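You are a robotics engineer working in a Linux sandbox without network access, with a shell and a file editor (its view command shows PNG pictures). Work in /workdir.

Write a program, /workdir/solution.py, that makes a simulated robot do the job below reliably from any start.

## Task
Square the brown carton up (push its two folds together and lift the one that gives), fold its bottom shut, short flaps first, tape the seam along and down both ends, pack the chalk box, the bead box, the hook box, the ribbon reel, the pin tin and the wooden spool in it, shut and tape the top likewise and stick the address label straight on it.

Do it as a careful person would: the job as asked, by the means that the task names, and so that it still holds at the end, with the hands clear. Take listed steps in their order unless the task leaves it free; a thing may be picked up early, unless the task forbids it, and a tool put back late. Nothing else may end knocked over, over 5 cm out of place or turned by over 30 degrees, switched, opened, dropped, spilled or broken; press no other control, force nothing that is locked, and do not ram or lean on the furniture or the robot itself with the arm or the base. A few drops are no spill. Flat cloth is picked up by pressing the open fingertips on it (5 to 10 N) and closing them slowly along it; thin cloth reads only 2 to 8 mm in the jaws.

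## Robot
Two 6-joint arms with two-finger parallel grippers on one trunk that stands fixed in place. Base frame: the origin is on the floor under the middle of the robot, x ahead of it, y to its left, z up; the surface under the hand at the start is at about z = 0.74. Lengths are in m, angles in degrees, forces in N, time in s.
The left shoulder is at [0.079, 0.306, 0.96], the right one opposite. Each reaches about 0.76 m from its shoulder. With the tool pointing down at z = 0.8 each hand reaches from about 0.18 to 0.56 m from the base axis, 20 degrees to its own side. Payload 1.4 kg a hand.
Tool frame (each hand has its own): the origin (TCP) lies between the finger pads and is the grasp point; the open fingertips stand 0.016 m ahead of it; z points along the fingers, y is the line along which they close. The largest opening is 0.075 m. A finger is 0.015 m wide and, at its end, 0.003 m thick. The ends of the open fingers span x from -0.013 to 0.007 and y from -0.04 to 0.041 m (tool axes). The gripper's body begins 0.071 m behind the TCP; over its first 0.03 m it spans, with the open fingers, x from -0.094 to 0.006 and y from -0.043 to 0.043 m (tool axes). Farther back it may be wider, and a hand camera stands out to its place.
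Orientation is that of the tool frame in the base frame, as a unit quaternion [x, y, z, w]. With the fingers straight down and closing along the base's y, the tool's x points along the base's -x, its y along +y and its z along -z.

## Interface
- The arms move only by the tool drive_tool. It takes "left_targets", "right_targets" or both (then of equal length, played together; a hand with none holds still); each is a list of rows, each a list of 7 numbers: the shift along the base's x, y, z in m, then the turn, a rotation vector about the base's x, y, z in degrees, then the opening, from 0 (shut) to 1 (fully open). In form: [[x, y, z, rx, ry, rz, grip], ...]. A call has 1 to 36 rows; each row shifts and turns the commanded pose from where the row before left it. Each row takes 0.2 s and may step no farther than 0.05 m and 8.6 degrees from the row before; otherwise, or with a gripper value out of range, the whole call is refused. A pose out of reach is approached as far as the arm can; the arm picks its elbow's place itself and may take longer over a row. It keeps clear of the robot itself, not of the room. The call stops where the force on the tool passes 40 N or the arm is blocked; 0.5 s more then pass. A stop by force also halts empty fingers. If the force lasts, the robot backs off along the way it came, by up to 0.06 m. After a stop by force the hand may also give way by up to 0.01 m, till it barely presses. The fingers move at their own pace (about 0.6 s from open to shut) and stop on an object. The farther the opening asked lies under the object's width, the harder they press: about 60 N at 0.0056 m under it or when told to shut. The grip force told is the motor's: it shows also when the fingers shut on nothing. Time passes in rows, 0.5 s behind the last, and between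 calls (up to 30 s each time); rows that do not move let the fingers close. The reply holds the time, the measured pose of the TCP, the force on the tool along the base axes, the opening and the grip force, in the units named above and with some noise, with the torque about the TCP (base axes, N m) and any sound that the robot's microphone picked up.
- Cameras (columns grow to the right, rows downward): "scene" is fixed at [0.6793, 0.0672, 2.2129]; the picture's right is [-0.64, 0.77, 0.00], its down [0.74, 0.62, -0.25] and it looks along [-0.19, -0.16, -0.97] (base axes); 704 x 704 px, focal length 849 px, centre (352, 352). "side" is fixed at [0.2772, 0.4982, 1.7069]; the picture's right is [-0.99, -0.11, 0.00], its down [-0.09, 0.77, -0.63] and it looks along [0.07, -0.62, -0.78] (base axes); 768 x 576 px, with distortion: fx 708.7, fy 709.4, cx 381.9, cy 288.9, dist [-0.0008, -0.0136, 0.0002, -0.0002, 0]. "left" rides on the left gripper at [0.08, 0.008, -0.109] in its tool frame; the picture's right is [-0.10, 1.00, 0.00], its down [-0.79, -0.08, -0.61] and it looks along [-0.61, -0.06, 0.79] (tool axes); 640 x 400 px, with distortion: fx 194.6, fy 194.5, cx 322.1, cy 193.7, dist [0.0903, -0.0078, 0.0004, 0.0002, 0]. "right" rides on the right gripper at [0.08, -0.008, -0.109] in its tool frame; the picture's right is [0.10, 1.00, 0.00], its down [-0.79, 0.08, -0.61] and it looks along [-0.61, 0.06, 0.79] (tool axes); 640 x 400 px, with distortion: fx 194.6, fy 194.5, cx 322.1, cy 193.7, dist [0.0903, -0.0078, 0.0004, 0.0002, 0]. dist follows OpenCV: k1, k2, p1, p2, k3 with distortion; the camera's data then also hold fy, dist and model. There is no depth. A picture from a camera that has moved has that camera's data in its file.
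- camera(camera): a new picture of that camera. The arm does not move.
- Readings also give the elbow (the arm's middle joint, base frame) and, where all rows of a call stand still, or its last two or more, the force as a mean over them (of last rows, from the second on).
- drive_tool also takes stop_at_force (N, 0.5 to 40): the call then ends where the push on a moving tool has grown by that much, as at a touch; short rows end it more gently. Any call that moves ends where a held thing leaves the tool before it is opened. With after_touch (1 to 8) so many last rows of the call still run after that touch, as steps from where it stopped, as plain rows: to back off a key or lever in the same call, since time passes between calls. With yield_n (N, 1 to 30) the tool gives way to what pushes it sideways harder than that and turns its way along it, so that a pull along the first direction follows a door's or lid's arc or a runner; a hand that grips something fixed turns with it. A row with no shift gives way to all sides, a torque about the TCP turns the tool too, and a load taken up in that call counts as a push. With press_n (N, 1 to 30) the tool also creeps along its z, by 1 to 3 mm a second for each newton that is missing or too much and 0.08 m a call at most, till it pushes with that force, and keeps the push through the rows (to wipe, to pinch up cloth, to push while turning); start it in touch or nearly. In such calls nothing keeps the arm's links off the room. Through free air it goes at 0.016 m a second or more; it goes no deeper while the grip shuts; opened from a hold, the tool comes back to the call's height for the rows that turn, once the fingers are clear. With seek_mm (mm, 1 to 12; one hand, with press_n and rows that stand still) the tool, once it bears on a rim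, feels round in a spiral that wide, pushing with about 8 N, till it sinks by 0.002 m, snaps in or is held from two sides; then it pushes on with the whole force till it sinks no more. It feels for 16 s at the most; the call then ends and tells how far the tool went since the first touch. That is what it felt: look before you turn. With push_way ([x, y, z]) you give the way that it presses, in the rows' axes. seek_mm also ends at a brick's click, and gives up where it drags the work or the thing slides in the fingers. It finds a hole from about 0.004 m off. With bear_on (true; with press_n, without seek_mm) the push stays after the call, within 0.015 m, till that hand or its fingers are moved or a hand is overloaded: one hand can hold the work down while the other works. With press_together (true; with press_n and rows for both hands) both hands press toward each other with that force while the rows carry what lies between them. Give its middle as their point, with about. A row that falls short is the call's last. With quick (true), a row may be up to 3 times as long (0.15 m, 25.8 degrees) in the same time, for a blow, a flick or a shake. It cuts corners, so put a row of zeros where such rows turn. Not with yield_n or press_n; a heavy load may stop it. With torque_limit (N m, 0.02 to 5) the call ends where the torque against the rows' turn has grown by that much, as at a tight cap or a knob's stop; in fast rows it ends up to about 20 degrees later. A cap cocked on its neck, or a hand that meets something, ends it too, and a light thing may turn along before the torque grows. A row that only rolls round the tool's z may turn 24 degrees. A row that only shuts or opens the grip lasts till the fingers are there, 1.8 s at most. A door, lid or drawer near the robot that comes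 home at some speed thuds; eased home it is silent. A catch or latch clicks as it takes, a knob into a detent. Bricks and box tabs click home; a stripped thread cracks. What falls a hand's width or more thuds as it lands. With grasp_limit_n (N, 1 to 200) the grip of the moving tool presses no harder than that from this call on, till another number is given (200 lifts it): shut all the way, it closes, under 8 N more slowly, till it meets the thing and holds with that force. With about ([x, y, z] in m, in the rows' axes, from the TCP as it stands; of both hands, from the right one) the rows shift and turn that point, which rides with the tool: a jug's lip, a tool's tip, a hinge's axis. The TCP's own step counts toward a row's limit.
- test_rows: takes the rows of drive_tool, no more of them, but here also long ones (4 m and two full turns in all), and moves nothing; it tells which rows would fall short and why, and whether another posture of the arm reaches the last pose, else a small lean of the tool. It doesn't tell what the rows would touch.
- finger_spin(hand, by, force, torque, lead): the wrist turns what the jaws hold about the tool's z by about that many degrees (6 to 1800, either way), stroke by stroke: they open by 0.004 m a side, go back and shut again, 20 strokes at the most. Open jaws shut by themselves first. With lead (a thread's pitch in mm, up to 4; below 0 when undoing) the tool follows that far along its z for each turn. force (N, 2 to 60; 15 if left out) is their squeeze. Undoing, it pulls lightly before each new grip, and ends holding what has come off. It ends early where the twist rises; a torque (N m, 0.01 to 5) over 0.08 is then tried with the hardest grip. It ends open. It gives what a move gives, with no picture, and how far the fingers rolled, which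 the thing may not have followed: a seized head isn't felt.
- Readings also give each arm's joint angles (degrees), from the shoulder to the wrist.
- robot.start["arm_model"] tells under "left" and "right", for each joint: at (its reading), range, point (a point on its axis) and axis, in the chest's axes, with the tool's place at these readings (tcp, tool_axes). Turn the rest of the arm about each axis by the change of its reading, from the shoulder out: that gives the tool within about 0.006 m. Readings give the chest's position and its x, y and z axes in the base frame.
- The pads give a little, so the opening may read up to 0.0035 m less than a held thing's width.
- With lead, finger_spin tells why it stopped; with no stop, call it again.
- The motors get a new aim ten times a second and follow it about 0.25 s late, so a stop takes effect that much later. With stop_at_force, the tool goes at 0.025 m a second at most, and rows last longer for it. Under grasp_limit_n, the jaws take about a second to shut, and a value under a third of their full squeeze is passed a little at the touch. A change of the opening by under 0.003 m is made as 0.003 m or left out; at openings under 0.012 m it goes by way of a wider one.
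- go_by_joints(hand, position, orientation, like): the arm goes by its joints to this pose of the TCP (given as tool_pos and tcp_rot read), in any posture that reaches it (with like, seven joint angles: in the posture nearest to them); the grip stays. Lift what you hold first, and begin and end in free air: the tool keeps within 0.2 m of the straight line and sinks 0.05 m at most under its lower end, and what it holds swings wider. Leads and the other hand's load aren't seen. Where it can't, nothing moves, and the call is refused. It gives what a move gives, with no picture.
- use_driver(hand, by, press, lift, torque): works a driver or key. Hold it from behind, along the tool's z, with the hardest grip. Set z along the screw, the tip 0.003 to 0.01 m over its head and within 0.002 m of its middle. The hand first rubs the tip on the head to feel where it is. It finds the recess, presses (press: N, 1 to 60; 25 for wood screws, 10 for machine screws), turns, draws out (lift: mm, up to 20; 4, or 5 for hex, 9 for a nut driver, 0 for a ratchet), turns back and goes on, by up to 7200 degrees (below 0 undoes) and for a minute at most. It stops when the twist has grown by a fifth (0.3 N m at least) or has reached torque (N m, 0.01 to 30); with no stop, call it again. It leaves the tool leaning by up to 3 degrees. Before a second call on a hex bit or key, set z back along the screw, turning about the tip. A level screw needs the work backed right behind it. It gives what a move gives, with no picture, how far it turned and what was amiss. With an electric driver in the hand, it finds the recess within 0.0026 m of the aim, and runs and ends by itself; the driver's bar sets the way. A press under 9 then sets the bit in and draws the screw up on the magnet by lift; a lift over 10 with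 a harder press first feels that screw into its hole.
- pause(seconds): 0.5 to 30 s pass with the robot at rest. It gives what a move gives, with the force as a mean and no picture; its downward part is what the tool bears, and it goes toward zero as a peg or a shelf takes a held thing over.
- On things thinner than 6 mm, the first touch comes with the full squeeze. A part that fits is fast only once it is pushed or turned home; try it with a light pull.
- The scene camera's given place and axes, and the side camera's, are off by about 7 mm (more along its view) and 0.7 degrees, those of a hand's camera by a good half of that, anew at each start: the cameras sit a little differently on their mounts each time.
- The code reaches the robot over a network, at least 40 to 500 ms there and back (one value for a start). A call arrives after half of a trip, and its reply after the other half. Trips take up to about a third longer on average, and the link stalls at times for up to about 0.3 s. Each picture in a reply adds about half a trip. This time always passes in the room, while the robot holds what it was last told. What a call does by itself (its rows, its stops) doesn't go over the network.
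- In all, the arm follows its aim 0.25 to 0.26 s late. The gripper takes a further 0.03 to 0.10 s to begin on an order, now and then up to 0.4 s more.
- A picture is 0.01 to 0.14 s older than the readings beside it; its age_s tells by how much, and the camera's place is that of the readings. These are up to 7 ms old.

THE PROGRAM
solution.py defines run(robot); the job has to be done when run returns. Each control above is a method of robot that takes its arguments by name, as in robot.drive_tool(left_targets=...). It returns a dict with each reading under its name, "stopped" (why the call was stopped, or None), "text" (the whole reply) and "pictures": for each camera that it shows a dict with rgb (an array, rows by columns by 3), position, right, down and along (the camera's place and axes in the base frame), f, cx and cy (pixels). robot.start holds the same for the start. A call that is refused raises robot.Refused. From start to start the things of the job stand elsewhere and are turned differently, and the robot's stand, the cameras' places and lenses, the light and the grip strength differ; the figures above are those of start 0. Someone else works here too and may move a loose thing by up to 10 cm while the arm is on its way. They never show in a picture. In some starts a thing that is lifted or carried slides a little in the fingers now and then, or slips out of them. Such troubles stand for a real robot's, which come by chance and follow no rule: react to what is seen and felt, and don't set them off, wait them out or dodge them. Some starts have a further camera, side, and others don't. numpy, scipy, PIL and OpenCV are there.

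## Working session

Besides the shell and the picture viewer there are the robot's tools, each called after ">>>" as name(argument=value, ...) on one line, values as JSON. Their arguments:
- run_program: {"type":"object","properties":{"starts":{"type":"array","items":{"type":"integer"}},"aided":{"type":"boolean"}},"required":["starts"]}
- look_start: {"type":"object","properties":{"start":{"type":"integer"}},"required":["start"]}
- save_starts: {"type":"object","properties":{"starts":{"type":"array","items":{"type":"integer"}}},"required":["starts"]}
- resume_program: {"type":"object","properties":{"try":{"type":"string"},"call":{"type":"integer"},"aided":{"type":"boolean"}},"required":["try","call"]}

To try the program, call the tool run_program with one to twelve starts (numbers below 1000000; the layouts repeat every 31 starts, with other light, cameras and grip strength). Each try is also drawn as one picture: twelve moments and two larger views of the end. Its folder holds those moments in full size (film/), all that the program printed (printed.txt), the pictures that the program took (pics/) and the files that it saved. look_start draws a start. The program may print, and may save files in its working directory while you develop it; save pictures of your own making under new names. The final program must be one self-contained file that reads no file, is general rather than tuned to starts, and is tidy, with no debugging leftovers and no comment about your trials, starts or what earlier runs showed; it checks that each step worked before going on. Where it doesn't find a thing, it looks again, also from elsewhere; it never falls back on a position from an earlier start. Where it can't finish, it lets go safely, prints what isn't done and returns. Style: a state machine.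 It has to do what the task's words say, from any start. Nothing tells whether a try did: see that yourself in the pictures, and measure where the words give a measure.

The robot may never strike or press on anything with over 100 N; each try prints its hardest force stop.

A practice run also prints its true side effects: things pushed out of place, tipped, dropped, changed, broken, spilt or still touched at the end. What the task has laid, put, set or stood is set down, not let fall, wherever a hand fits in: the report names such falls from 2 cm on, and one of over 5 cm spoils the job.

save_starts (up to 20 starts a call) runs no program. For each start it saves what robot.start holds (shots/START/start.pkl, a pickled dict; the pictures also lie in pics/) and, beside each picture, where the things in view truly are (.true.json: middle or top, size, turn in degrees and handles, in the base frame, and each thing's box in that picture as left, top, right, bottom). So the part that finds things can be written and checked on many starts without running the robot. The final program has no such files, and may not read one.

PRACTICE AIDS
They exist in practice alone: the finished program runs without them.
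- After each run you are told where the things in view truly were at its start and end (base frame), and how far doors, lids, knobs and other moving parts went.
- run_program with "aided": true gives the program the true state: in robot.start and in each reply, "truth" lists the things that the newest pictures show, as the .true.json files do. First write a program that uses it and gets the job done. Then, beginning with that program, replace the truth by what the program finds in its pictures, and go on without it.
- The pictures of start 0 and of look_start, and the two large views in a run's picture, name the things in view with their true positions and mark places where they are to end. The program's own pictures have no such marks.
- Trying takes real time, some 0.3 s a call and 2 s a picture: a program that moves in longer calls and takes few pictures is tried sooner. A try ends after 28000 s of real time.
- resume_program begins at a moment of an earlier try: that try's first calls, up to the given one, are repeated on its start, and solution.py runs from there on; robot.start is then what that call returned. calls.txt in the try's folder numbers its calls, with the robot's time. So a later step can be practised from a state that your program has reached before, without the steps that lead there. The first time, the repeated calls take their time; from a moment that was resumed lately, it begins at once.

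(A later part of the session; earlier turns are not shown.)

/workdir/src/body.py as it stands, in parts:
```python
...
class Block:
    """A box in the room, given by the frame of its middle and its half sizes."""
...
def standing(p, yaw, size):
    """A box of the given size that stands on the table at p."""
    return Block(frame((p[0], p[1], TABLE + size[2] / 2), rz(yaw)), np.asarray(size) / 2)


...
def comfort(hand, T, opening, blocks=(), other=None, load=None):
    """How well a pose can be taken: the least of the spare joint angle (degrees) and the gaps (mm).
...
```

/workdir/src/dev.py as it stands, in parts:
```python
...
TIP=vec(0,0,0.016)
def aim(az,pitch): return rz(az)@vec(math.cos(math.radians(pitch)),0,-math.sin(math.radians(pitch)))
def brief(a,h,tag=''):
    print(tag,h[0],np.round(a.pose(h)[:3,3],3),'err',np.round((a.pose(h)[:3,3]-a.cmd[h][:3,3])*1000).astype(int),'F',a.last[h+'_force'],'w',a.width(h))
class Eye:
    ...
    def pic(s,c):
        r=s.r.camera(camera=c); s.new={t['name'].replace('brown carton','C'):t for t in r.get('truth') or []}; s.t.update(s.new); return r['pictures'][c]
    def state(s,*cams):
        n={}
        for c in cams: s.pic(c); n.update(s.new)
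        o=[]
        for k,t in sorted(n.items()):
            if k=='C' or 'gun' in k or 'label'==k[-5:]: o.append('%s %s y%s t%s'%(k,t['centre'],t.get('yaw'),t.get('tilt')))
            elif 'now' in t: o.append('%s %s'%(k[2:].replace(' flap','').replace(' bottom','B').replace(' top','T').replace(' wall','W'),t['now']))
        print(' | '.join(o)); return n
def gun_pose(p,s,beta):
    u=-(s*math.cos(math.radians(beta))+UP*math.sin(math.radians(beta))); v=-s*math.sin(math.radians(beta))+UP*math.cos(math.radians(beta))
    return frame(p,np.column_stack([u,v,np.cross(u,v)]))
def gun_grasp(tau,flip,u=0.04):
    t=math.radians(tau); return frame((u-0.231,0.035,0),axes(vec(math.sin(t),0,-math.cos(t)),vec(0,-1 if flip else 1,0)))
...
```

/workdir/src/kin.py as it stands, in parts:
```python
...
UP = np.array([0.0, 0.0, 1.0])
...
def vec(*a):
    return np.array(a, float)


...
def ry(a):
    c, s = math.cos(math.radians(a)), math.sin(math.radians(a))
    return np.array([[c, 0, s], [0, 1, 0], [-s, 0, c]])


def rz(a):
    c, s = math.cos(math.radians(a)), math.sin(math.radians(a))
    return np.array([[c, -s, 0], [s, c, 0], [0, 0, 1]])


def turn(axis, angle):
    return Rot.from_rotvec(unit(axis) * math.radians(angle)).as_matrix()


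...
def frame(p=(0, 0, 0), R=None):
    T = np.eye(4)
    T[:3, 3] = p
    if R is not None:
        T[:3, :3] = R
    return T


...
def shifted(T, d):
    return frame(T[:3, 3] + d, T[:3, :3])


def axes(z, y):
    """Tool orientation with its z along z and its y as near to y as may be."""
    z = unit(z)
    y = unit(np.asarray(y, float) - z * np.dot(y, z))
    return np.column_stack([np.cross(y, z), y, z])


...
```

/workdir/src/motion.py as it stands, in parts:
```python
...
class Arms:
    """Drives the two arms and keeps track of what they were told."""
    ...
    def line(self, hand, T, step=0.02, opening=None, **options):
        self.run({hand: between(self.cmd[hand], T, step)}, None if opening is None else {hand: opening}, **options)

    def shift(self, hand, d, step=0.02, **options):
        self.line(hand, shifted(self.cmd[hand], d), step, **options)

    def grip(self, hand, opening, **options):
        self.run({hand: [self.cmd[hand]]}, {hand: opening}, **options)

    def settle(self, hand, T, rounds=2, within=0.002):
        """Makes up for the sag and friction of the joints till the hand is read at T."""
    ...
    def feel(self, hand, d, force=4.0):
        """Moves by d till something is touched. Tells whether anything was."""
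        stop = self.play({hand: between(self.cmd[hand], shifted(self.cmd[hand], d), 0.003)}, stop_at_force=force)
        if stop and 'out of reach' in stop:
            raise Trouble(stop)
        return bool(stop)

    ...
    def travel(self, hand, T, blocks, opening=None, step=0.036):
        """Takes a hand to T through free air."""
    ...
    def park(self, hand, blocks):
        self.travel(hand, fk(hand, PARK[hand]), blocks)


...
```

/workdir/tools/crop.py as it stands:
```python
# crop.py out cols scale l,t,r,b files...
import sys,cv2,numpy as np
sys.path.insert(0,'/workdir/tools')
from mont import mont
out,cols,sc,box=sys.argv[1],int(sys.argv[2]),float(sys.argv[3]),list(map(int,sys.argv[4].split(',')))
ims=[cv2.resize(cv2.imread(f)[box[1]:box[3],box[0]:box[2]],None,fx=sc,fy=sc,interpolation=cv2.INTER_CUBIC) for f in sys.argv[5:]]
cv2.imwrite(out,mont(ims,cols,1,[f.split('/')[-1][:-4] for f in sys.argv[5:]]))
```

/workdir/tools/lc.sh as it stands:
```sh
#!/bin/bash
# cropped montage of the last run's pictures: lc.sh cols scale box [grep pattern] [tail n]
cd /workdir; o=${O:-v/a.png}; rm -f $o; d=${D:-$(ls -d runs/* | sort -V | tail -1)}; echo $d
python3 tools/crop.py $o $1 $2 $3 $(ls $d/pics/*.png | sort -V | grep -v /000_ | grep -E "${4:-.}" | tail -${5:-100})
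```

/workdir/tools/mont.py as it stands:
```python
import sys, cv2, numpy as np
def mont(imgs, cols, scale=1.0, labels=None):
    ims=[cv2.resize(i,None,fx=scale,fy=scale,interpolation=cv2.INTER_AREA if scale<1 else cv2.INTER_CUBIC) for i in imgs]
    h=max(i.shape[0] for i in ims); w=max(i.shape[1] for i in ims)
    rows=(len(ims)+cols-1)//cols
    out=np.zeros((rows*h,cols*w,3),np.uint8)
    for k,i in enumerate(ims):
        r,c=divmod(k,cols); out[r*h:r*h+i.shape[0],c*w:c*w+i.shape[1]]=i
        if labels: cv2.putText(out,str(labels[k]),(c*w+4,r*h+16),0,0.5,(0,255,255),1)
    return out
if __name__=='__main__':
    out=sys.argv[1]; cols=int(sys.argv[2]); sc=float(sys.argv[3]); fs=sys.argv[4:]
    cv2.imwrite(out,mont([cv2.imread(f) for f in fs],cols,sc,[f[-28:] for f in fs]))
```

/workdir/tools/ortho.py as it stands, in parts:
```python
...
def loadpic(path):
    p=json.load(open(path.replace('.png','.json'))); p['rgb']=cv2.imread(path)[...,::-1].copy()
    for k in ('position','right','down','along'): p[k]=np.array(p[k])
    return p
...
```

>>> resume_program(try="030_start16", call=44)

```text
start 16: the program crashed; ended at 106 s after 8 calls; force stops 0; side effects: np gun is still touched; np label feed is still touched; picture: runs/031_start16/film.png
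truly, at the start (base frame, m): brown carton middle [0.431, -0.122, 0.742], turned -86.0 degrees; chalk box middle [0.266, 0.022, 0.752], turned -166.0 degrees; brown carton inside top [0.387, -0.125, 0.818], turned -86.0 degrees; bead box middle [0.279, 0.111, 0.757], turned 15.0 degrees; hook box middle [0.496, 0.079, 0.75], turned 34.0 degrees; ribbon reel middle [0.31, 0.235, 0.754], turned 18.0 degrees; pin tin middle [0.382, 0.17, 0.753], turned -86.0 degrees; wooden spool middle [0.418, 0.228, 0.76], turned -174.0 degrees; address label middle [0.594, 0.14, 0.815], turned -86.0 degrees; brown carton left bottom flap middle [0.344, -0.093, 0.748], turned to 0.0 degrees (shut 90.0, open 0.0); brown carton front bottom flap middle [0.343, -0.128, 0.742], turned to 0.0 degrees (shut 90.0, open 0.0); spool rod middle [0.377, 0.305, 0.794], turned -86.0 degrees; brown carton left wall middle [0.429, -0.087, 0.748], turned to 2.0 degrees (shut 90.0, open 0.0); brown carton back bottom flap middle [0.353, -0.278, 0.751], turned to 0.0 degrees (shut 90.0, open 0.0); cone holder middle [0.284, 0.294, 0.757], turned -86.0 degrees; spool rod middle [0.418, 0.308, 0.794], turned -86.0 degrees
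truly, at the end (base frame, m): brown carton middle [0.431, -0.122, 0.742], turned -86.0 degrees; chalk box middle [0.266, 0.022, 0.752], turned -166.0 degrees; brown carton inside top [0.387, -0.125, 0.818], turned -86.0 degrees; bead box middle [0.279, 0.111, 0.757], turned 15.0 degrees; hook box middle [0.496, 0.079, 0.75], turned 34.0 degrees; ribbon reel middle [0.31, 0.235, 0.754], turned 18.0 degrees; pin tin middle [0.382, 0.17, 0.753], turned -86.0 degrees; wooden spool middle [0.418, 0.228, 0.76], turned -174.0 degrees; address label middle [0.594, 0.139, 0.815], turned -86.0 degrees; red tape gun middle [0.383, -0.083, 0.992], turned -45.0 degrees; brown carton front top flap middle [0.52, -0.116, 0.742], turned to 0.0 degrees (shut 90.0, open 0.0); brown carton left top flap middle [0.514, -0.081, 0.748], turned to -0.0 degrees (shut 90.0, open 0.0); brown carton left wall middle [0.429, -0.087, 0.748], turned to 2.0 degrees (shut 90.0, open 0.0); brown carton back top flap middle [0.531, -0.265, 0.751], turned to 0.0 degrees (shut 90.0, open 0.0); brown carton back wall middle [0.442, -0.271, 0.751], turned to 178.0 degrees (shut 90.0, open 0.0); brown carton left bottom flap middle [0.344, -0.093, 0.748], turned to 0.0 degrees (shut 90.0, open 0.0)
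truly, parts that move: brown carton left bottom flap turns from 90 (shut) to 0 (open) degrees: 0 at the start, 0 to 0 on the way, 0 at the end; brown carton front bottom flap turns from 90 (shut) to 0 (open) degrees: 0 at the start, 0 to 0 on the way, 0 at the end; brown carton left wall turns from 90 (shut) to 0 (open) degrees: 2 at the start, 2 to 2 on the way, 2 at the end; brown carton back bottom flap turns from 90 (shut) to 0 (open) degrees: 0 at the start, 0 to 0 on the way, 0 at the end; brown carton front top flap turns from 90 (shut) to 0 (open) degrees: 0 at the start, 0 to 0 on the way, 0 at the end; brown carton left top flap turns from 90 (shut) to 0 (open) degrees: -0 at the start, -0 to -0 on the way, -0 at the end; brown carton back top flap turns from 90 (shut) to 0 (open) degrees: 0 at the start, 0 to 0 on the way, 0 at the end; brown carton back wall turns from 90 (shut) to 0 (open) degrees: 178 at the start, 178 to 178 on the way, 178 at the end
14.066363310920195
9.406413558231135
Traceback (most recent call last):
  File "solution.py", line 23, in run
    a.travel('left',best[1],bl); eye.pic('left'); a.travel('left',L,bl)
    ~~~~~~~~^^^^^^^^^^^^^^^^^^^
  File "/workdir/src/motion.py", line 186, in travel
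    self.run({hand: path[1:]})
    ~~~~~~~~^^^^^^^^^^^^^^^^^^
  File "/workdir/src/motion.py", line 94, in run
    raise Trouble(stop)
motion.Trouble: stopped in row 27 (left hand): the arm was blocked; the commanded pose is now the measured one
```

```bash
cd /workdir; tools/lc.sh 2 1.5 60,0,580,380 left 4
```

```text
runs/031_start16
```

View /workdir/v/a.png

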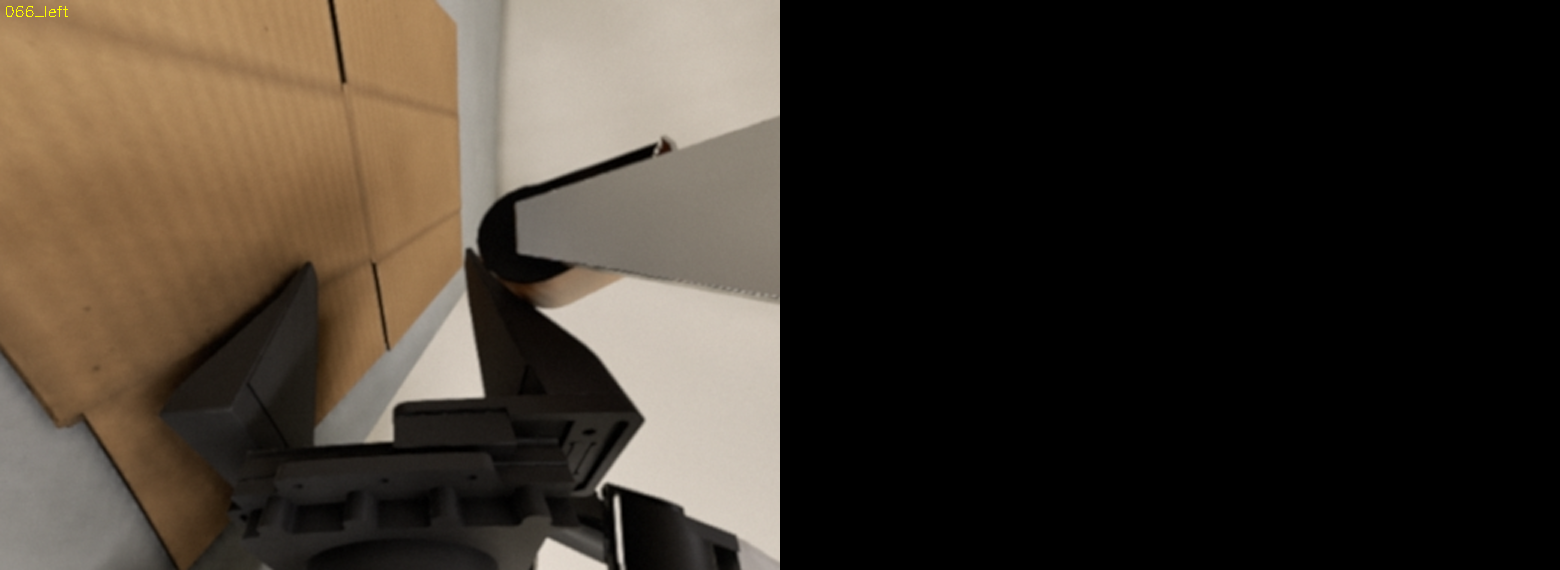

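```bash
cd /workdir; cat > v/t2.py <<'E'
import sys,glob; sys.path.insert(0,'tools')
from ortho import *
import re
out=[]
for f in sorted(glob.glob('runs/00[4-9]*/pics/*right.png')+glob.glob('runs/01[0-4]*/pics/*right.png')):
    p=loadpic(f); print(f,p['position'].round(3),p['along'].round(2))
E
python3 v/t2.py | grep -v /000_; grep -h "tape gun" runs/00[4-9]*/printed.txt | head -3 | cut -c1-300
```

```text
runs/004_start3/pics/004_right.png [ 0.395 -0.422  1.026] [ 0.62  0.06 -0.78]
runs/005_start3/pics/005_right.png [ 0.497 -0.442  1.042] [-0.22 -0.46 -0.86]
runs/006_start3/pics/005_right.png [ 0.588 -0.48   0.951] [-0.1   0.55 -0.83]
runs/006_start3/pics/010_right.png [ 0.568 -0.37   0.864] [ 0.29 -0.96 -0.06]
runs/006_start3/pics/015_right.png [ 0.582 -0.368  0.821] [ 0.39 -0.86  0.32]
runs/006_start3/pics/020_right.png [ 0.427 -0.362  0.862] [-0.05 -0.98 -0.17]
runs/006_start3/pics/024_right.png [ 0.43  -0.331  0.824] [ 0.23 -0.91  0.35]
runs/006_start3/pics/029_right.png [ 0.34  -0.399  0.859] [ 0.89 -0.44 -0.11]
runs/006_start3/pics/034_right.png [ 0.413 -0.459  0.941] [ 0.59  0.34 -0.74]
runs/007_start22/pics/007_right.png [ 0.198 -0.124  1.137] [0.41 0.91 0.1 ]
runs/007_start22/pics/015_right.png [0.291 0.022 1.163] [-0.33  0.94 -0.11]
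runs/007_start22/pics/024_right.png [ 0.256 -0.089  1.25 ] [-0.03  0.64 -0.77]
runs/007_start22/pics/032_right.png [ 0.303 -0.114  1.102] [-0.41  0.83  0.38]
runs/008_start16/pics/013_right.png [ 0.42  -0.323  0.869] [ 0.22 -0.6  -0.77]
runs/008_start16/pics/025_right.png [ 0.422 -0.306  0.866] [ 0.22 -0.63 -0.74]
runs/009_start16/pics/028_right.png [ 0.422 -0.298  0.909] [ 0.22 -0.65 -0.73]
runs/009_start16/pics/032_right.png [ 0.42  -0.271  0.956] [ 0.23 -0.7  -0.68]
runs/009_start16/pics/037_right.png [ 0.418 -0.228  0.98 ] [ 0.24 -0.77 -0.59]
runs/009_start16/pics/041_right.png [ 0.415 -0.188  0.982] [ 0.24 -0.83 -0.51]
runs/010_start16/pics/027_right.png [ 0.422 -0.295  0.86 ] [ 0.22 -0.69 -0.69]
runs/010_start16/pics/029_right.png [ 0.422 -0.286  0.854] [ 0.22 -0.74 -0.64]
runs/010_start16/pics/032_right.png [ 0.422 -0.276  0.846] [ 0.22 -0.79 -0.57]
runs/010_start16/pics/034_right.png [ 0.421 -0.265  0.84 ] [ 0.23 -0.82 -0.53]
runs/010_start16/pics/036_right.png [ 0.421 -0.251  0.837] [ 0.23 -0.84 -0.49]
runs/010_start16/pics/039_right.png [ 0.419 -0.235  0.836] [ 0.23 -0.85 -0.48]
runs/010_start16/pics/041_right.png [ 0.419 -0.223  0.831] [ 0.23 -0.86 -0.45]
runs/010_start16/pics/043_right.png [ 0.418 -0.21   0.827] [ 0.23 -0.88 -0.41]
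runs/011_start16/pics/013_right.png [ 0.365 -0.463  0.843] [ 0.64  0.45 -0.63]
runs/011_start16/pics/015_right.png [ 0.366 -0.457  0.841] [ 0.64  0.45 -0.63]
runs/011_start16/pics/017_right.png [ 0.366 -0.453  0.841] [ 0.64  0.45 -0.63]
runs/011_start16/pics/020_right.png [ 0.365 -0.448  0.84 ] [ 0.64  0.44 -0.63]
runs/011_start16/pics/022_right.png [ 0.365 -0.445  0.842] [ 0.64  0.43 -0.63]
runs/011_start16/pics/025_right.png [ 0.366 -0.442  0.842] [ 0.64  0.42 -0.64]
runs/011_start16/pics/027_right.png [ 0.366 -0.439  0.844] [ 0.64  0.4  -0.65]
runs/011_start16/pics/029_right.png [ 0.366 -0.437  0.844] [ 0.65  0.39 -0.66]
runs/011_start16/pics/032_right.png [ 0.366 -0.438  0.847] [ 0.65  0.37 -0.67]
runs/011_start16/pics/034_right.png [ 0.366 -0.436  0.847] [ 0.65  0.36 -0.67]
runs/011_start16/pics/036_right.png [ 0.366 -0.431  0.848] [ 0.65  0.34 -0.68]
runs/011_start16/pics/039_right.png [ 0.366 -0.429  0.849] [ 0.65  0.33 -0.68]
runs/012_start16/pics/020_right.png [ 0.393 -0.337  0.892] [ 0.34  0.35 -0.87]
runs/012_start16/pics/022_right.png [ 0.393 -0.33   0.893] [ 0.34  0.35 -0.87]
runs/012_start16/pics/024_right.png [ 0.392 -0.323  0.894] [ 0.34  0.35 -0.87]
runs/012_start16/pics/027_right.png [ 0.391 -0.316  0.894] [ 0.34  0.35 -0.87]
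runs/012_start16/pics/029_right.png [ 0.391 -0.309  0.893] [ 0.34  0.35 -0.87]
runs/012_start16/pics/032_right.png [ 0.39  -0.302  0.893] [ 0.34  0.35 -0.87]
runs/012_start16/pics/043_right.png [ 0.393 -0.337  0.896] [ 0.34  0.35 -0.87]
runs/012_start16/pics/045_right.png [ 0.393 -0.329  0.895] [ 0.34  0.35 -0.87]
runs/012_start16/pics/047_right.png [ 0.392 -0.322  0.894] [ 0.34  0.35 -0.87]
runs/012_start16/pics/050_right.png [ 0.391 -0.316  0.896] [ 0.34  0.35 -0.87]
runs/012_start16/pics/052_right.png [ 0.39  -0.309  0.896] [ 0.34  0.35 -0.87]
runs/012_start16/pics/054_right.png [ 0.39  -0.302  0.895] [ 0.34  0.35 -0.87]
runs/012_start16/pics/065_right.png [ 0.394 -0.338  0.898] [ 0.34  0.35 -0.87]
runs/012_start16/pics/067_right.png [ 0.393 -0.33   0.897] [ 0.34  0.35 -0.87]
runs/012_start16/pics/070_right.png [ 0.393 -0.323  0.897] [ 0.34  0.35 -0.87]
runs/012_start16/pics/072_right.png [ 0.393 -0.316  0.897] [ 0.34  0.35 -0.87]
runs/012_start16/pics/074_right.png [ 0.391 -0.309  0.898] [ 0.34  0.35 -0.87]
runs/012_start16/pics/077_right.png [ 0.391 -0.302  0.898] [ 0.34  0.35 -0.87]
[{'name': 'brown carton', 'centre': [0.465, -0.066, 0.742], 'size': [0.22, 0.101, 0.004], 'yaw': -91.0, 'tilt': 0, 'foot_top_z': [0.74, 0.743]}, {'name': 'chalk box', 'centre': [0.454, 0.266, 0.752], 'size': [0.056, 0.044, 0.024], 'yaw': 180.0, 'tilt': 0, 'foot_top_z': [0.74, 0.764]}, {'name': 'brow
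6.814632415771484 {'stopped': None, 'text': 'right hand would fall short: row 1 (row 1: joint 4 at its end (1 is at the shoulder); short by 0.281 m and 0.0 degrees; no clear posture reaches the last pose from here)', 'right hand would fall short': 'row 1 (row 1: joint 4 at its end (1 is at the shoul
[{'name': 'brown carton', 'centre': [0.465, -0.066, 0.742], 'size': [0.22, 0.101, 0.004], 'yaw': -91.0, 'tilt': 0, 'foot_top_z': [0.74, 0.743]}, {'name': 'chalk box', 'centre': [0.454, 0.266, 0.752], 'size': [0.056, 0.044, 0.024], 'yaw': 180.0, 'tilt': 0, 'foot_top_z': [0.74, 0.764]}, {'name': 'brow
```

```bash
cd /workdir; P=runs/006_start3/pics; python3 tools/crop.py v/a.png 2 1.8 120,0,520,280 $P/005_right.png $P/010_right.png $P/034_right.png $P/029_right.png
```

```text
(no output)
```

View /workdir/v/a.png

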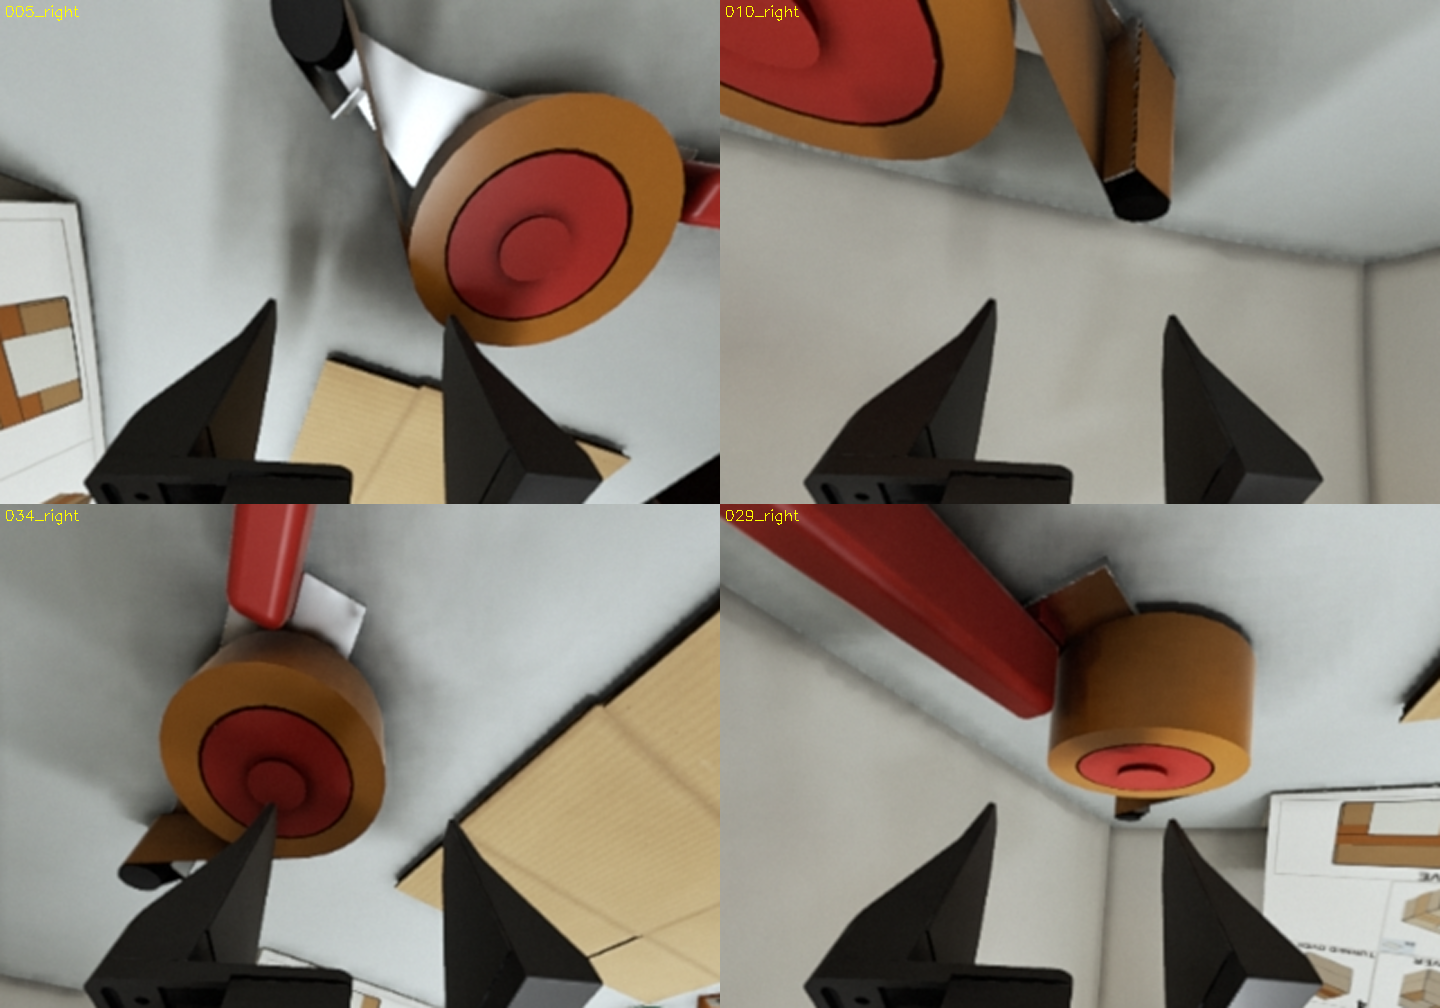

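```bash
cd /workdir; cat runs/030_start16/log.txt | grep -vE "^(left|right)_|chest|time_s|joints allow" | sort | uniq -c
cat > solution.py <<'E'
import sys; sys.path.insert(0,'/workdir/src')
from dev import *
def odd(a): print([l for l in a.last['text'].split('\n') if not l.startswith(('left_','right_','chest','time')) and 'joints allow' not in l])
def run(robot):
    a=Arms(robot); eye=Eye(robot); h='right'; a.opening[h]=0
    s=rz(94)@vec(1,0,0)
    a.line('left',frame((0.47,-0.02,0.83),axes(aim(-90,30),(1,0,0))))
    for x,beta,dz in ((0.45,80,0.035),(0.45,45,0.04),(0.45,20,0.04)):
        W=gun_pose(vec(x,-0.35,0.80),s,beta)@gun_grasp(25,1,0.04)
        a.line(h,W)
        a.feel(h,-0.06*UP,4); brief(a,h,'touch')
        a.shift(h,-dz*UP,0.005); brief(a,h,'press'); odd(a)
        a.shift(h,0.10*s,0.006); brief(a,h,'drag'); odd(a); eye.pic('left'); eye.pic('scene'); print(eye.t['red tape gun']['centre'],eye.t['red tape gun']['handles'])
        a.shift(h,(dz+0.04)*UP,0.01); brief(a,h,'lift'); odd(a); eye.pic('scene')
E
python3 tools/dry.py 028 2>&1 | tail -3
```

```text
      8 
      1 stopped in row 17 (right hand): the force on the tool changed by as much as was asked; the commanded pose now lies on the row's line, as far along as the tool got
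    a.shift(h,0.10*s,0.006); brief(a,h,'drag'); odd(a); eye.pic('left'); eye.pic('scene'); print(eye.t['red tape gun']['centre'],eye.t['red tape gun']['handles'])
                                                                                                 ~~~~~^^^^^^^^^^^^^^^^
KeyError: 'red tape gun'
```

>>> resume_program(try="028_start16", call=31, aided=true)

```text
start 16: the program ran to its end; ended at 105 s after 26 calls; force stops 0; side effects: np gun is still touched; picture: runs/032_start16/film.png
truly, at the start (base frame, m): brown carton middle [0.431, -0.122, 0.742], turned -86.0 degrees; chalk box middle [0.266, 0.022, 0.752], turned -166.0 degrees; brown carton inside top [0.387, -0.125, 0.818], turned -86.0 degrees; bead box middle [0.279, 0.111, 0.757], turned 15.0 degrees; hook box middle [0.496, 0.079, 0.75], turned 34.0 degrees; ribbon reel middle [0.31, 0.235, 0.754], turned 18.0 degrees; pin tin middle [0.382, 0.17, 0.753], turned -86.0 degrees; wooden spool middle [0.418, 0.228, 0.76], turned -174.0 degrees; address label middle [0.594, 0.14, 0.815], turned -86.0 degrees; brown carton left bottom flap middle [0.344, -0.093, 0.748], turned to 0.0 degrees (shut 90.0, open 0.0); brown carton front bottom flap middle [0.343, -0.128, 0.742], turned to 0.0 degrees (shut 90.0, open 0.0); spool rod middle [0.377, 0.305, 0.794], turned -86.0 degrees; brown carton left wall middle [0.429, -0.087, 0.748], turned to 2.0 degrees (shut 90.0, open 0.0); brown carton back bottom flap middle [0.353, -0.278, 0.751], turned to 0.0 degrees (shut 90.0, open 0.0); cone holder middle [0.284, 0.294, 0.757], turned -86.0 degrees; spool rod middle [0.418, 0.308, 0.794], turned -86.0 degrees
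truly, at the end (base frame, m): brown carton middle [0.431, -0.122, 0.742], turned -86.0 degrees; chalk box middle [0.266, 0.022, 0.752], turned -166.0 degrees; brown carton inside top [0.387, -0.125, 0.818], turned -86.0 degrees; bead box middle [0.279, 0.111, 0.757], turned 15.0 degrees; hook box middle [0.496, 0.079, 0.75], turned 34.0 degrees; ribbon reel middle [0.31, 0.235, 0.754], turned 18.0 degrees; pin tin middle [0.382, 0.17, 0.753], turned -86.0 degrees; wooden spool middle [0.418, 0.228, 0.76], turned -174.0 degrees; address label middle [0.594, 0.14, 0.815], turned -86.0 degrees; red tape gun middle [0.435, -0.162, 0.881], turned -93.0 degrees; brown carton left top flap middle [0.514, -0.081, 0.748], turned to 0.0 degrees (shut 90.0, open 0.0); brown carton left wall middle [0.429, -0.087, 0.748], turned to 2.0 degrees (shut 90.0, open 0.0); brown carton front top flap middle [0.52, -0.116, 0.742], turned to -0.0 degrees (shut 90.0, open 0.0); brown carton left bottom flap middle [0.344, -0.093, 0.748], turned to 0.0 degrees (shut 90.0, open 0.0); brown carton front bottom flap middle [0.343, -0.128, 0.742], turned to -0.0 degrees (shut 90.0, open 0.0); brown carton back wall middle [0.442, -0.271, 0.751], turned to 178.0 degrees (shut 90.0, open 0.0)
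truly, parts that move: brown carton left bottom flap turns from 90 (shut) to 0 (open) degrees: 0 at the start, 0 to 0 on the way, 0 at the end; brown carton front bottom flap turns from 90 (shut) to 0 (open) degrees: 0 at the start, 0 to 0 on the way, -0 at the end; brown carton left wall turns from 90 (shut) to 0 (open) degrees: 2 at the start, 2 to 2 on the way, 2 at the end; brown carton back bottom flap turns from 90 (shut) to 0 (open) degrees: 0 at the start, 0 to 0 on the way, 0 at the end; brown carton front top flap turns from 90 (shut) to 0 (open) degrees: 0 at the start, 0 to 0 on the way, -0 at the end; brown carton left top flap turns from 90 (shut) to 0 (open) degrees: -0 at the start, -0 to -0 on the way, 0 at the end; brown carton back top flap turns from 90 (shut) to 0 (open) degrees: 0 at the start, 0 to 0 on the way, 0 at the end; brown carton back wall turns from 90 (shut) to 0 (open) degrees: 178 at the start, 178 to 178 on the way, 178 at the end
touch r [ 0.454 -0.35   0.959] err [0 0 0] F [1.5, 0.3, -0.1] w 0.0218
press r [ 0.47  -0.353  0.957] err [16 -3 33] F [-1.0, -0.7, 9.7] w 0.0218
[]
drag r [ 0.465 -0.256  0.959] err [17 -5 35] F [0.4, -2.0, 8.7] w 0.0218
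[]
[0.477, -0.287, 0.913] [[0.464, -0.248, 0.999]]
lift r [ 0.44  -0.251  0.985] err [ -7  -1 -13] F [0.2, 1.5, -5.0] w 0.0218
[]
touch r [ 0.44  -0.239  0.919] err [0 0 0] F [0.8, 0.5, 0.3] w 0.0218
press r [ 0.447 -0.248  0.901] err [ 6 -9 22] F [-1.3, -0.1, 8.7] w 0.0218
[]
drag r [ 0.431 -0.158  0.893] err [ -2 -18  14] F [-1.0, -2.4, 5.6] w 0.0218
[]
[0.441, -0.208, 0.879] [[0.441, -0.119, 0.912]]
lift r [ 0.433 -0.137  0.951] err [ 0  2 -8] F [0.3, -0.2, -5.4] w 0.0218
[]
touch r [ 0.44  -0.183  0.849] err [0 0 0] F [-1.1, 0.2, -0.9] w 0.0218
press r [ 0.437 -0.189  0.821] err [-3 -6 12] F [-0.3, 0.8, 7.8] w 0.0221
[]
drag r [ 0.421 -0.116  0.814] err [-12 -33   5] F [-0.9, -16.2, -2.8] w 0.0221
[]
[0.433, -0.167, 0.82] [[0.438, -0.073, 0.808]]
lift r [ 0.422 -0.11   0.88 ] err [-11 -27  -9] F [0.1, -12.1, -11.4] w 0.0218
[]
```

```bash
cd /workdir; tools/lc.sh 3 1.4 150,150,450,440 scene 6
```

```text
runs/032_start16
```

View /workdir/v/a.png

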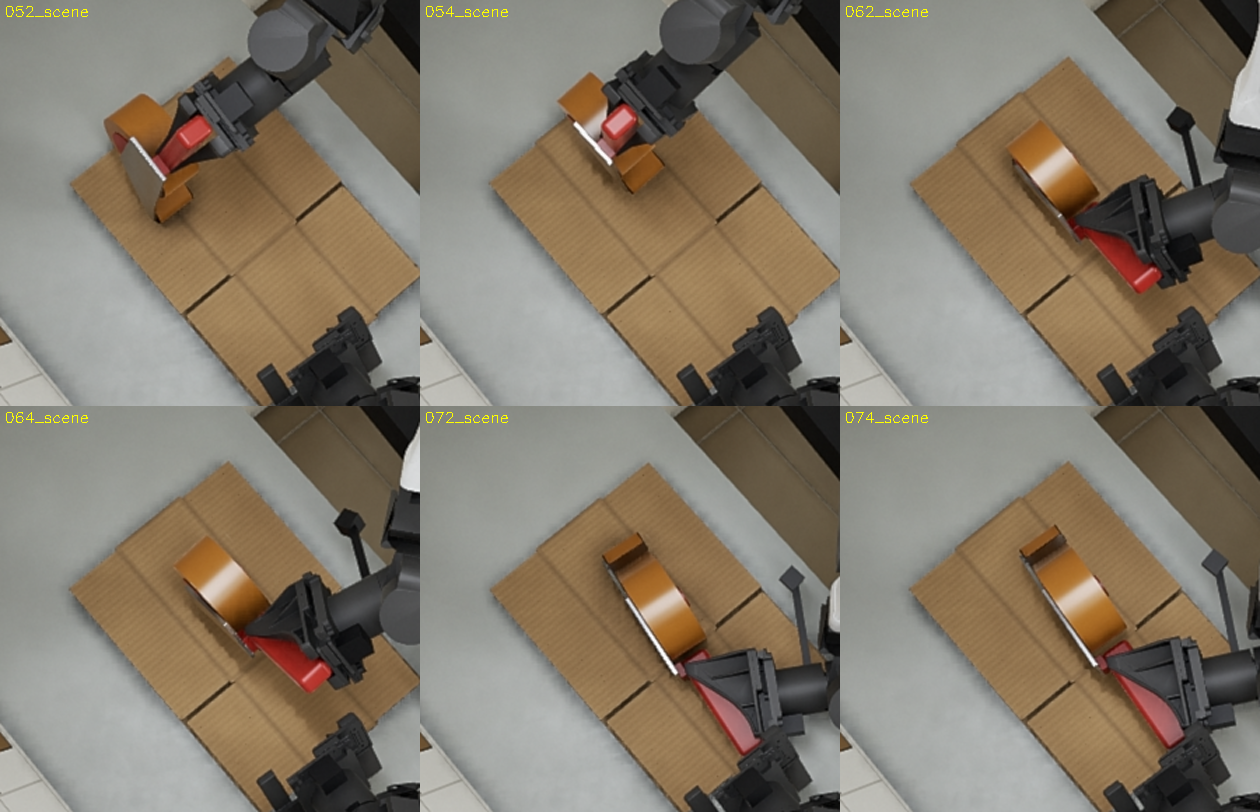

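```bash
cd /workdir
cat > v/t3.py <<'E'
import sys; sys.path.insert(0,'src')
from dev import *
import itertools
HL=0.1135
def flip_eval(c,yaw,h0,h1,hm,off0,mode):
    e=rz(yaw)@vec(1,0,0); f=np.cross(UP,e)
    items=Block(frame(vec(*c,0.74)-e*(HL+0.03+0.3),rz(yaw)),(0.3,0.5,0.043))
    planeL=lambda p: Block(frame(p+e*0.1,rz(yaw)),(0.1,0.16,0.16))
    planeR=lambda p: Block(frame(p-e*0.1,rz(yaw)),(0.1,0.16,0.16))
    S=[0,0.25,0.5,0.75,1]
    P=[vec(*c,0.74)+f*off0*(2*s-1)+UP*(np.interp(s,[0,0.25,0.75,1],[h0,hm,hm,h1])) for s in S]
    bl=(-99,)
    R0=axes(e,f)
    for psi in range(-30,125,15):
      for g0,g1 in itertools.product((0,15,28),repeat=2):
        m=99
        for s,p in zip(S,P):
            R=turn(e,psi-90*s)@R0@ry(g0+(g1-g0)*s); q=p-e*HL
            m=min(m,comfort('left',frame(q-R@TIP,R),0.06,[items,Block(frame(q+e*0.094,rz(yaw)),(0.09,0.16,0.16))]))
            if m<=bl[0]: break
        if m>bl[0]: bl=(round(m),psi,g0,g1)
    br=(-99,)
    for lean in (40,50):
      for p0,dp in itertools.product((25,40,55,70),(0,30,60)):
        m=99
        for s,p in zip(S,P):
            pp=math.radians(p0+dp*s); d=f*math.cos(pp)-UP*math.sin(pp)
            z=d*math.cos(math.radians(lean))-e*math.sin(math.radians(lean)); R=axes(z,-e); q=p+e*HL
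            m=min(m,comfort('right',frame(q-R@TIP,R),0.0,[Block(frame(q-e*0.094,rz(yaw)),(0.09,0.16,0.16))]))
            if m<=br[0]: break
        if m>br[0]: br=(round(m),lean,p0,dp)
    return bl,br
for c in [(0.36,-0.28),(0.45,-0.2),(0.52,-0.2),(0.42,-0.05),(0.52,-0.08)]:
  for yaw in (-100,-85,-65):
    print(c,yaw,flip_eval(c,yaw,0.0785,0.125,0.16,0,0),flip_eval(c,yaw,0.125,0.0785,0.15,0,0)[0],flip_eval(c,yaw,0.0785,0.06,0.14,0,0)[0])
E
python3 v/t3.py
```

```text
(0.36, -0.28) -100 ((2, 60, 28, 15), (26, 40, 70, 0)) (-1, 45, 28, 28) (-19, 45, 28, 28)
(0.36, -0.28) -85 ((2, 60, 28, 15), (28, 40, 40, 0)) (2, 30, 15, 28) (-17, 30, 28, 28)
(0.36, -0.28) -65 ((-3, 30, 28, 28), (2, 40, 40, 0)) (2, 30, 15, 28) (-17, 30, 28, 28)
(0.45, -0.2) -100 ((2, 60, 28, 15), (35, 50, 70, 0)) (-4, 75, 0, 28) (-23, 90, 15, 28)
(0.45, -0.2) -85 ((2, 60, 28, 15), (31, 40, 55, 0)) (2, 30, 15, 28) (-17, 30, 28, 28)
(0.45, -0.2) -65 ((2, 60, 28, 15), (22, 40, 40, 0)) (2, 30, 15, 28) (-17, 30, 28, 28)
(0.52, -0.2) -100 ((-9, 45, 28, 0), (35, 50, 70, 0)) (-4, 90, 0, 28) (-23, 90, 28, 28)
(0.52, -0.2) -85 ((2, 60, 28, 15), (31, 40, 55, 0)) (-3, 60, 28, 28) (-21, 60, 15, 28)
(0.52, -0.2) -65 ((2, 60, 28, 15), (16, 40, 25, 0)) (2, 30, 15, 28) (-17, 30, 28, 28)
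(0.42, -0.05) -100 ((0, 60, 28, 15), (42, 50, 70, 0)) (-3, 60, 28, 28) (-21, 60, 15, 28)
(0.42, -0.05) -85 ((-1, 45, 28, 28), (36, 50, 70, 0)) (2, 30, 15, 28) (-17, 30, 28, 28)
(0.42, -0.05) -65 ((-1, 45, 28, 28), (31, 40, 55, 0)) (2, 30, 15, 28) (-17, 30, 28, 28)
(0.52, -0.08) -100 ((-19, 90, 15, 28), (42, 50, 55, 0)) (-4, 90, 15, 28) (-23, 90, 15, 28)
(0.52, -0.08) -85 ((2, 60, 28, 15), (33, 50, 55, 0)) (-3, 60, 28, 28) (-21, 60, 15, 28)
(0.52, -0.08) -65 ((2, 60, 28, 15), (31, 40, 40, 0)) (2, 30, 15, 28) (-17, 30, 28, 28)
```

```bash
cd /workdir
cat > v/t4.py <<'E'
import sys; sys.path.insert(0,'src')
from dev import *
for c in [(0.347,-0.28),(0.43,-0.12),(0.45,-0.2),(0.54,-0.18),(0.396,0.016),(0.5,-0.05)]:
  for yaw in (-110,-88,-65):
    e=rz(yaw)@vec(1,0,0); f=np.cross(UP,e); C=vec(*c,0.74)
    p=C-0.11*f+0.157*UP
    o=[]
    for pitch in (15,25,35,45):
        z=aim(yaw+90,pitch); o.append([int(comfort('right',frame(p,axes(z,s*UP)),0.05)) for s in (1,-1)])
    o2=[]
    for pitch in (70,80,90):
        z=aim(yaw+90,pitch); o2.append([int(comfort('right',frame(C+0.078*f+0.26*UP,axes(z,s*(f+UP*0.3))),0.0)) for s in (1,-1)])
    print(c,yaw,o,o2)
E
python3 v/t4.py; tail -25 runs/026_start16/log.txt | grep -E "tool_pos|joint a"; tail -4 runs/026_start16/calls.txt
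```

```text
(0.347, -0.28) -110 [[-69, -51], [-88, -55], [-70, -46], [-57, -30]] [[14, 28], [15, 15], [5, 2]]
(0.347, -0.28) -88 [[-80, -41], [-49, -35], [-30, -46], [-30, -22]] [[31, 30], [17, 17], [3, 3]]
(0.347, -0.28) -65 [[-47, -84], [-51, -74], [-42, -58], [-26, -47]] [[28, 17], [15, 17], [2, 5]]
(0.43, -0.12) -110 [[-78, 13], [-78, 23], [-76, 33], [-73, 43]] [[-39, 8], [-38, -120], [-40, -120]]
(0.43, -0.12) -88 [[-32, -4], [-10, 21], [-30, 27], [-32, 34]] [[11, 16], [4, -120], [-120, -120]]
(0.43, -0.12) -65 [[-37, -36], [-31, -30], [5, 8], [16, 17]] [[22, 21], [-32, -33], [-120, -120]]
(0.45, -0.2) -110 [[-39, 17], [-49, 26], [-52, 36], [-53, 45]] [[2, 14], [2, -120], [-44, -120]]
(0.45, -0.2) -88 [[-43, -20], [-34, 3], [-5, 14], [14, 22]] [[22, 21], [4, -32], [-120, -120]]
(0.45, -0.2) -65 [[-30, -45], [-3, -34], [12, -6], [21, 13]] [[21, 24], [-32, 3], [-120, -120]]
(0.54, -0.18) -110 [[4, 25], [-35, 32], [-41, 41], [-44, 50]] [[-120, -120], [-120, -120], [-120, -120]]
(0.54, -0.18) -88 [[9, 18], [14, 23], [19, 30], [18, 39]] [[-120, -120], [-120, -120], [-120, -120]]
(0.54, -0.18) -65 [[17, 8], [22, 14], [30, 21], [38, 20]] [[-120, -120], [-120, -120], [-120, -120]]
(0.396, 0.016) -110 [[-58, -14], [-73, 11], [-81, 19], [-87, 21]] [[-58, -120], [-56, -120], [-120, -120]]
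(0.396, 0.016) -88 [[-43, -11], [-53, 14], [-58, 34], [-59, 46]] [[-35, -120], [-120, -120], [-120, -120]]
(0.396, 0.016) -65 [[-9, -10], [9, 15], [11, 24], [9, 36]] [[13, -120], [-120, -120], [-120, -120]]
(0.5, -0.05) -110 [[-59, 14], [-67, 24], [-69, 34], [-69, 42]] [[-120, -120], [-120, -120], [-120, -120]]
(0.5, -0.05) -88 [[12, 33], [4, 39], [-30, 46], [-33, 54]] [[-120, -120], [-120, -120], [-120, -120]]
(0.5, -0.05) -65 [[10, 13], [17, 21], [25, 28], [28, 37]] [[-120, -120], [-120, -120], [-120, -120]]
left_tool_pos: [0.3072, -0.1474, 0.7533]
left_joint angles: [71.9, 57.7, 0.0, 79.5, 18.4, 120.7, -17.1]
right_tool_pos: [0.4036, -0.2969, 0.9286]
right_joint angles: [-10.5, 27.4, 0.0, 85.7, 69.5, 63.7, -12.4]
55 96.7 s drive_tool
56 97.0 s camera
57 99.7 s drive_tool
58 99.9 s camera
```

```bash
cd /workdir; cat > solution.py <<'E'
import sys; sys.path.insert(0,'/workdir/src')
from dev import *
def cs(a): return math.cos(math.radians(a)),math.sin(math.radians(a))
def run(robot):
    a=Arms(robot); eye=Eye(robot); h='right'
    a.shift('left',0.012*UP,0.004); a.shift('left',vec(-0.035,0,0.01),0.01)
    C=vec(0.45,-0.108,0.74); tube=[standing(C,-84,(0.24,0.25,0.16))]
    a.park('left',tube+[standing((0.4,0.25),0,(0.5,0.5,0.08))])
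    eye.state('scene','side')
    if 'C' in eye.t: C=vec(*eye.t['C']['centre'][:2],0.74); yaw=eye.t['C']['yaw']
    else: yaw=-84
    e=rz(yaw)@vec(1,0,0); f=np.cross(UP,e); C=C+0.013*e; tube=[standing(C,yaw,(0.24,0.25,0.16))]
    def R(p): return axes(aim(yaw+90,p),-(f*cs(p)[1]+UP*cs(p)[0]))
    def pose(edge,th,p):
        c,s=cs(th); hinge=edge-0.175*(c*f-s*UP)+0.153*(s*f+c*UP)
        return frame(hinge-0.06*aim(yaw+90,p),R(p))
    p0=32
    T=frame(C-0.125*f+0.158*UP+0.012*aim(yaw+90,p0),R(p0))
    a.travel(h,shifted(T,-0.05*T[:3,2]),tube,0.06); a.settle(h,shifted(T,-0.05*T[:3,2])); eye.pic(h)
    a.line(h,T,0.01); eye.state(h)
    a.grip(h,0,grasp_limit_n=20); brief(a,h,'grip'); eye.state(h,'side')
    Cn=vec(0.43,-0.14,0.74); E1=Cn-0.078*f; E0=C+0.125*f
    for s,th,p,up in ((0.2,15,40,0),(0.6,35,55,0.005),(1,62,70,0.02),(1,72,74,0.0),(1,82,76,0),(1,90,78,0)):
        a.line(h,pose(E0+(E1-E0)*s+up*UP,th,p),0.012); brief(a,h,th); eye.state('side')
    a.grip(h,0.04); a.shift(h,-0.05*a.cmd[h][:3,2]); eye.state('side','scene',h)
E
python3 tools/dry.py 026 2>&1 | tail -3
```

```text
DRY: call 2 tight 6
DRY: call 14 tight 1
DRY ok 14 calls 32 s
```

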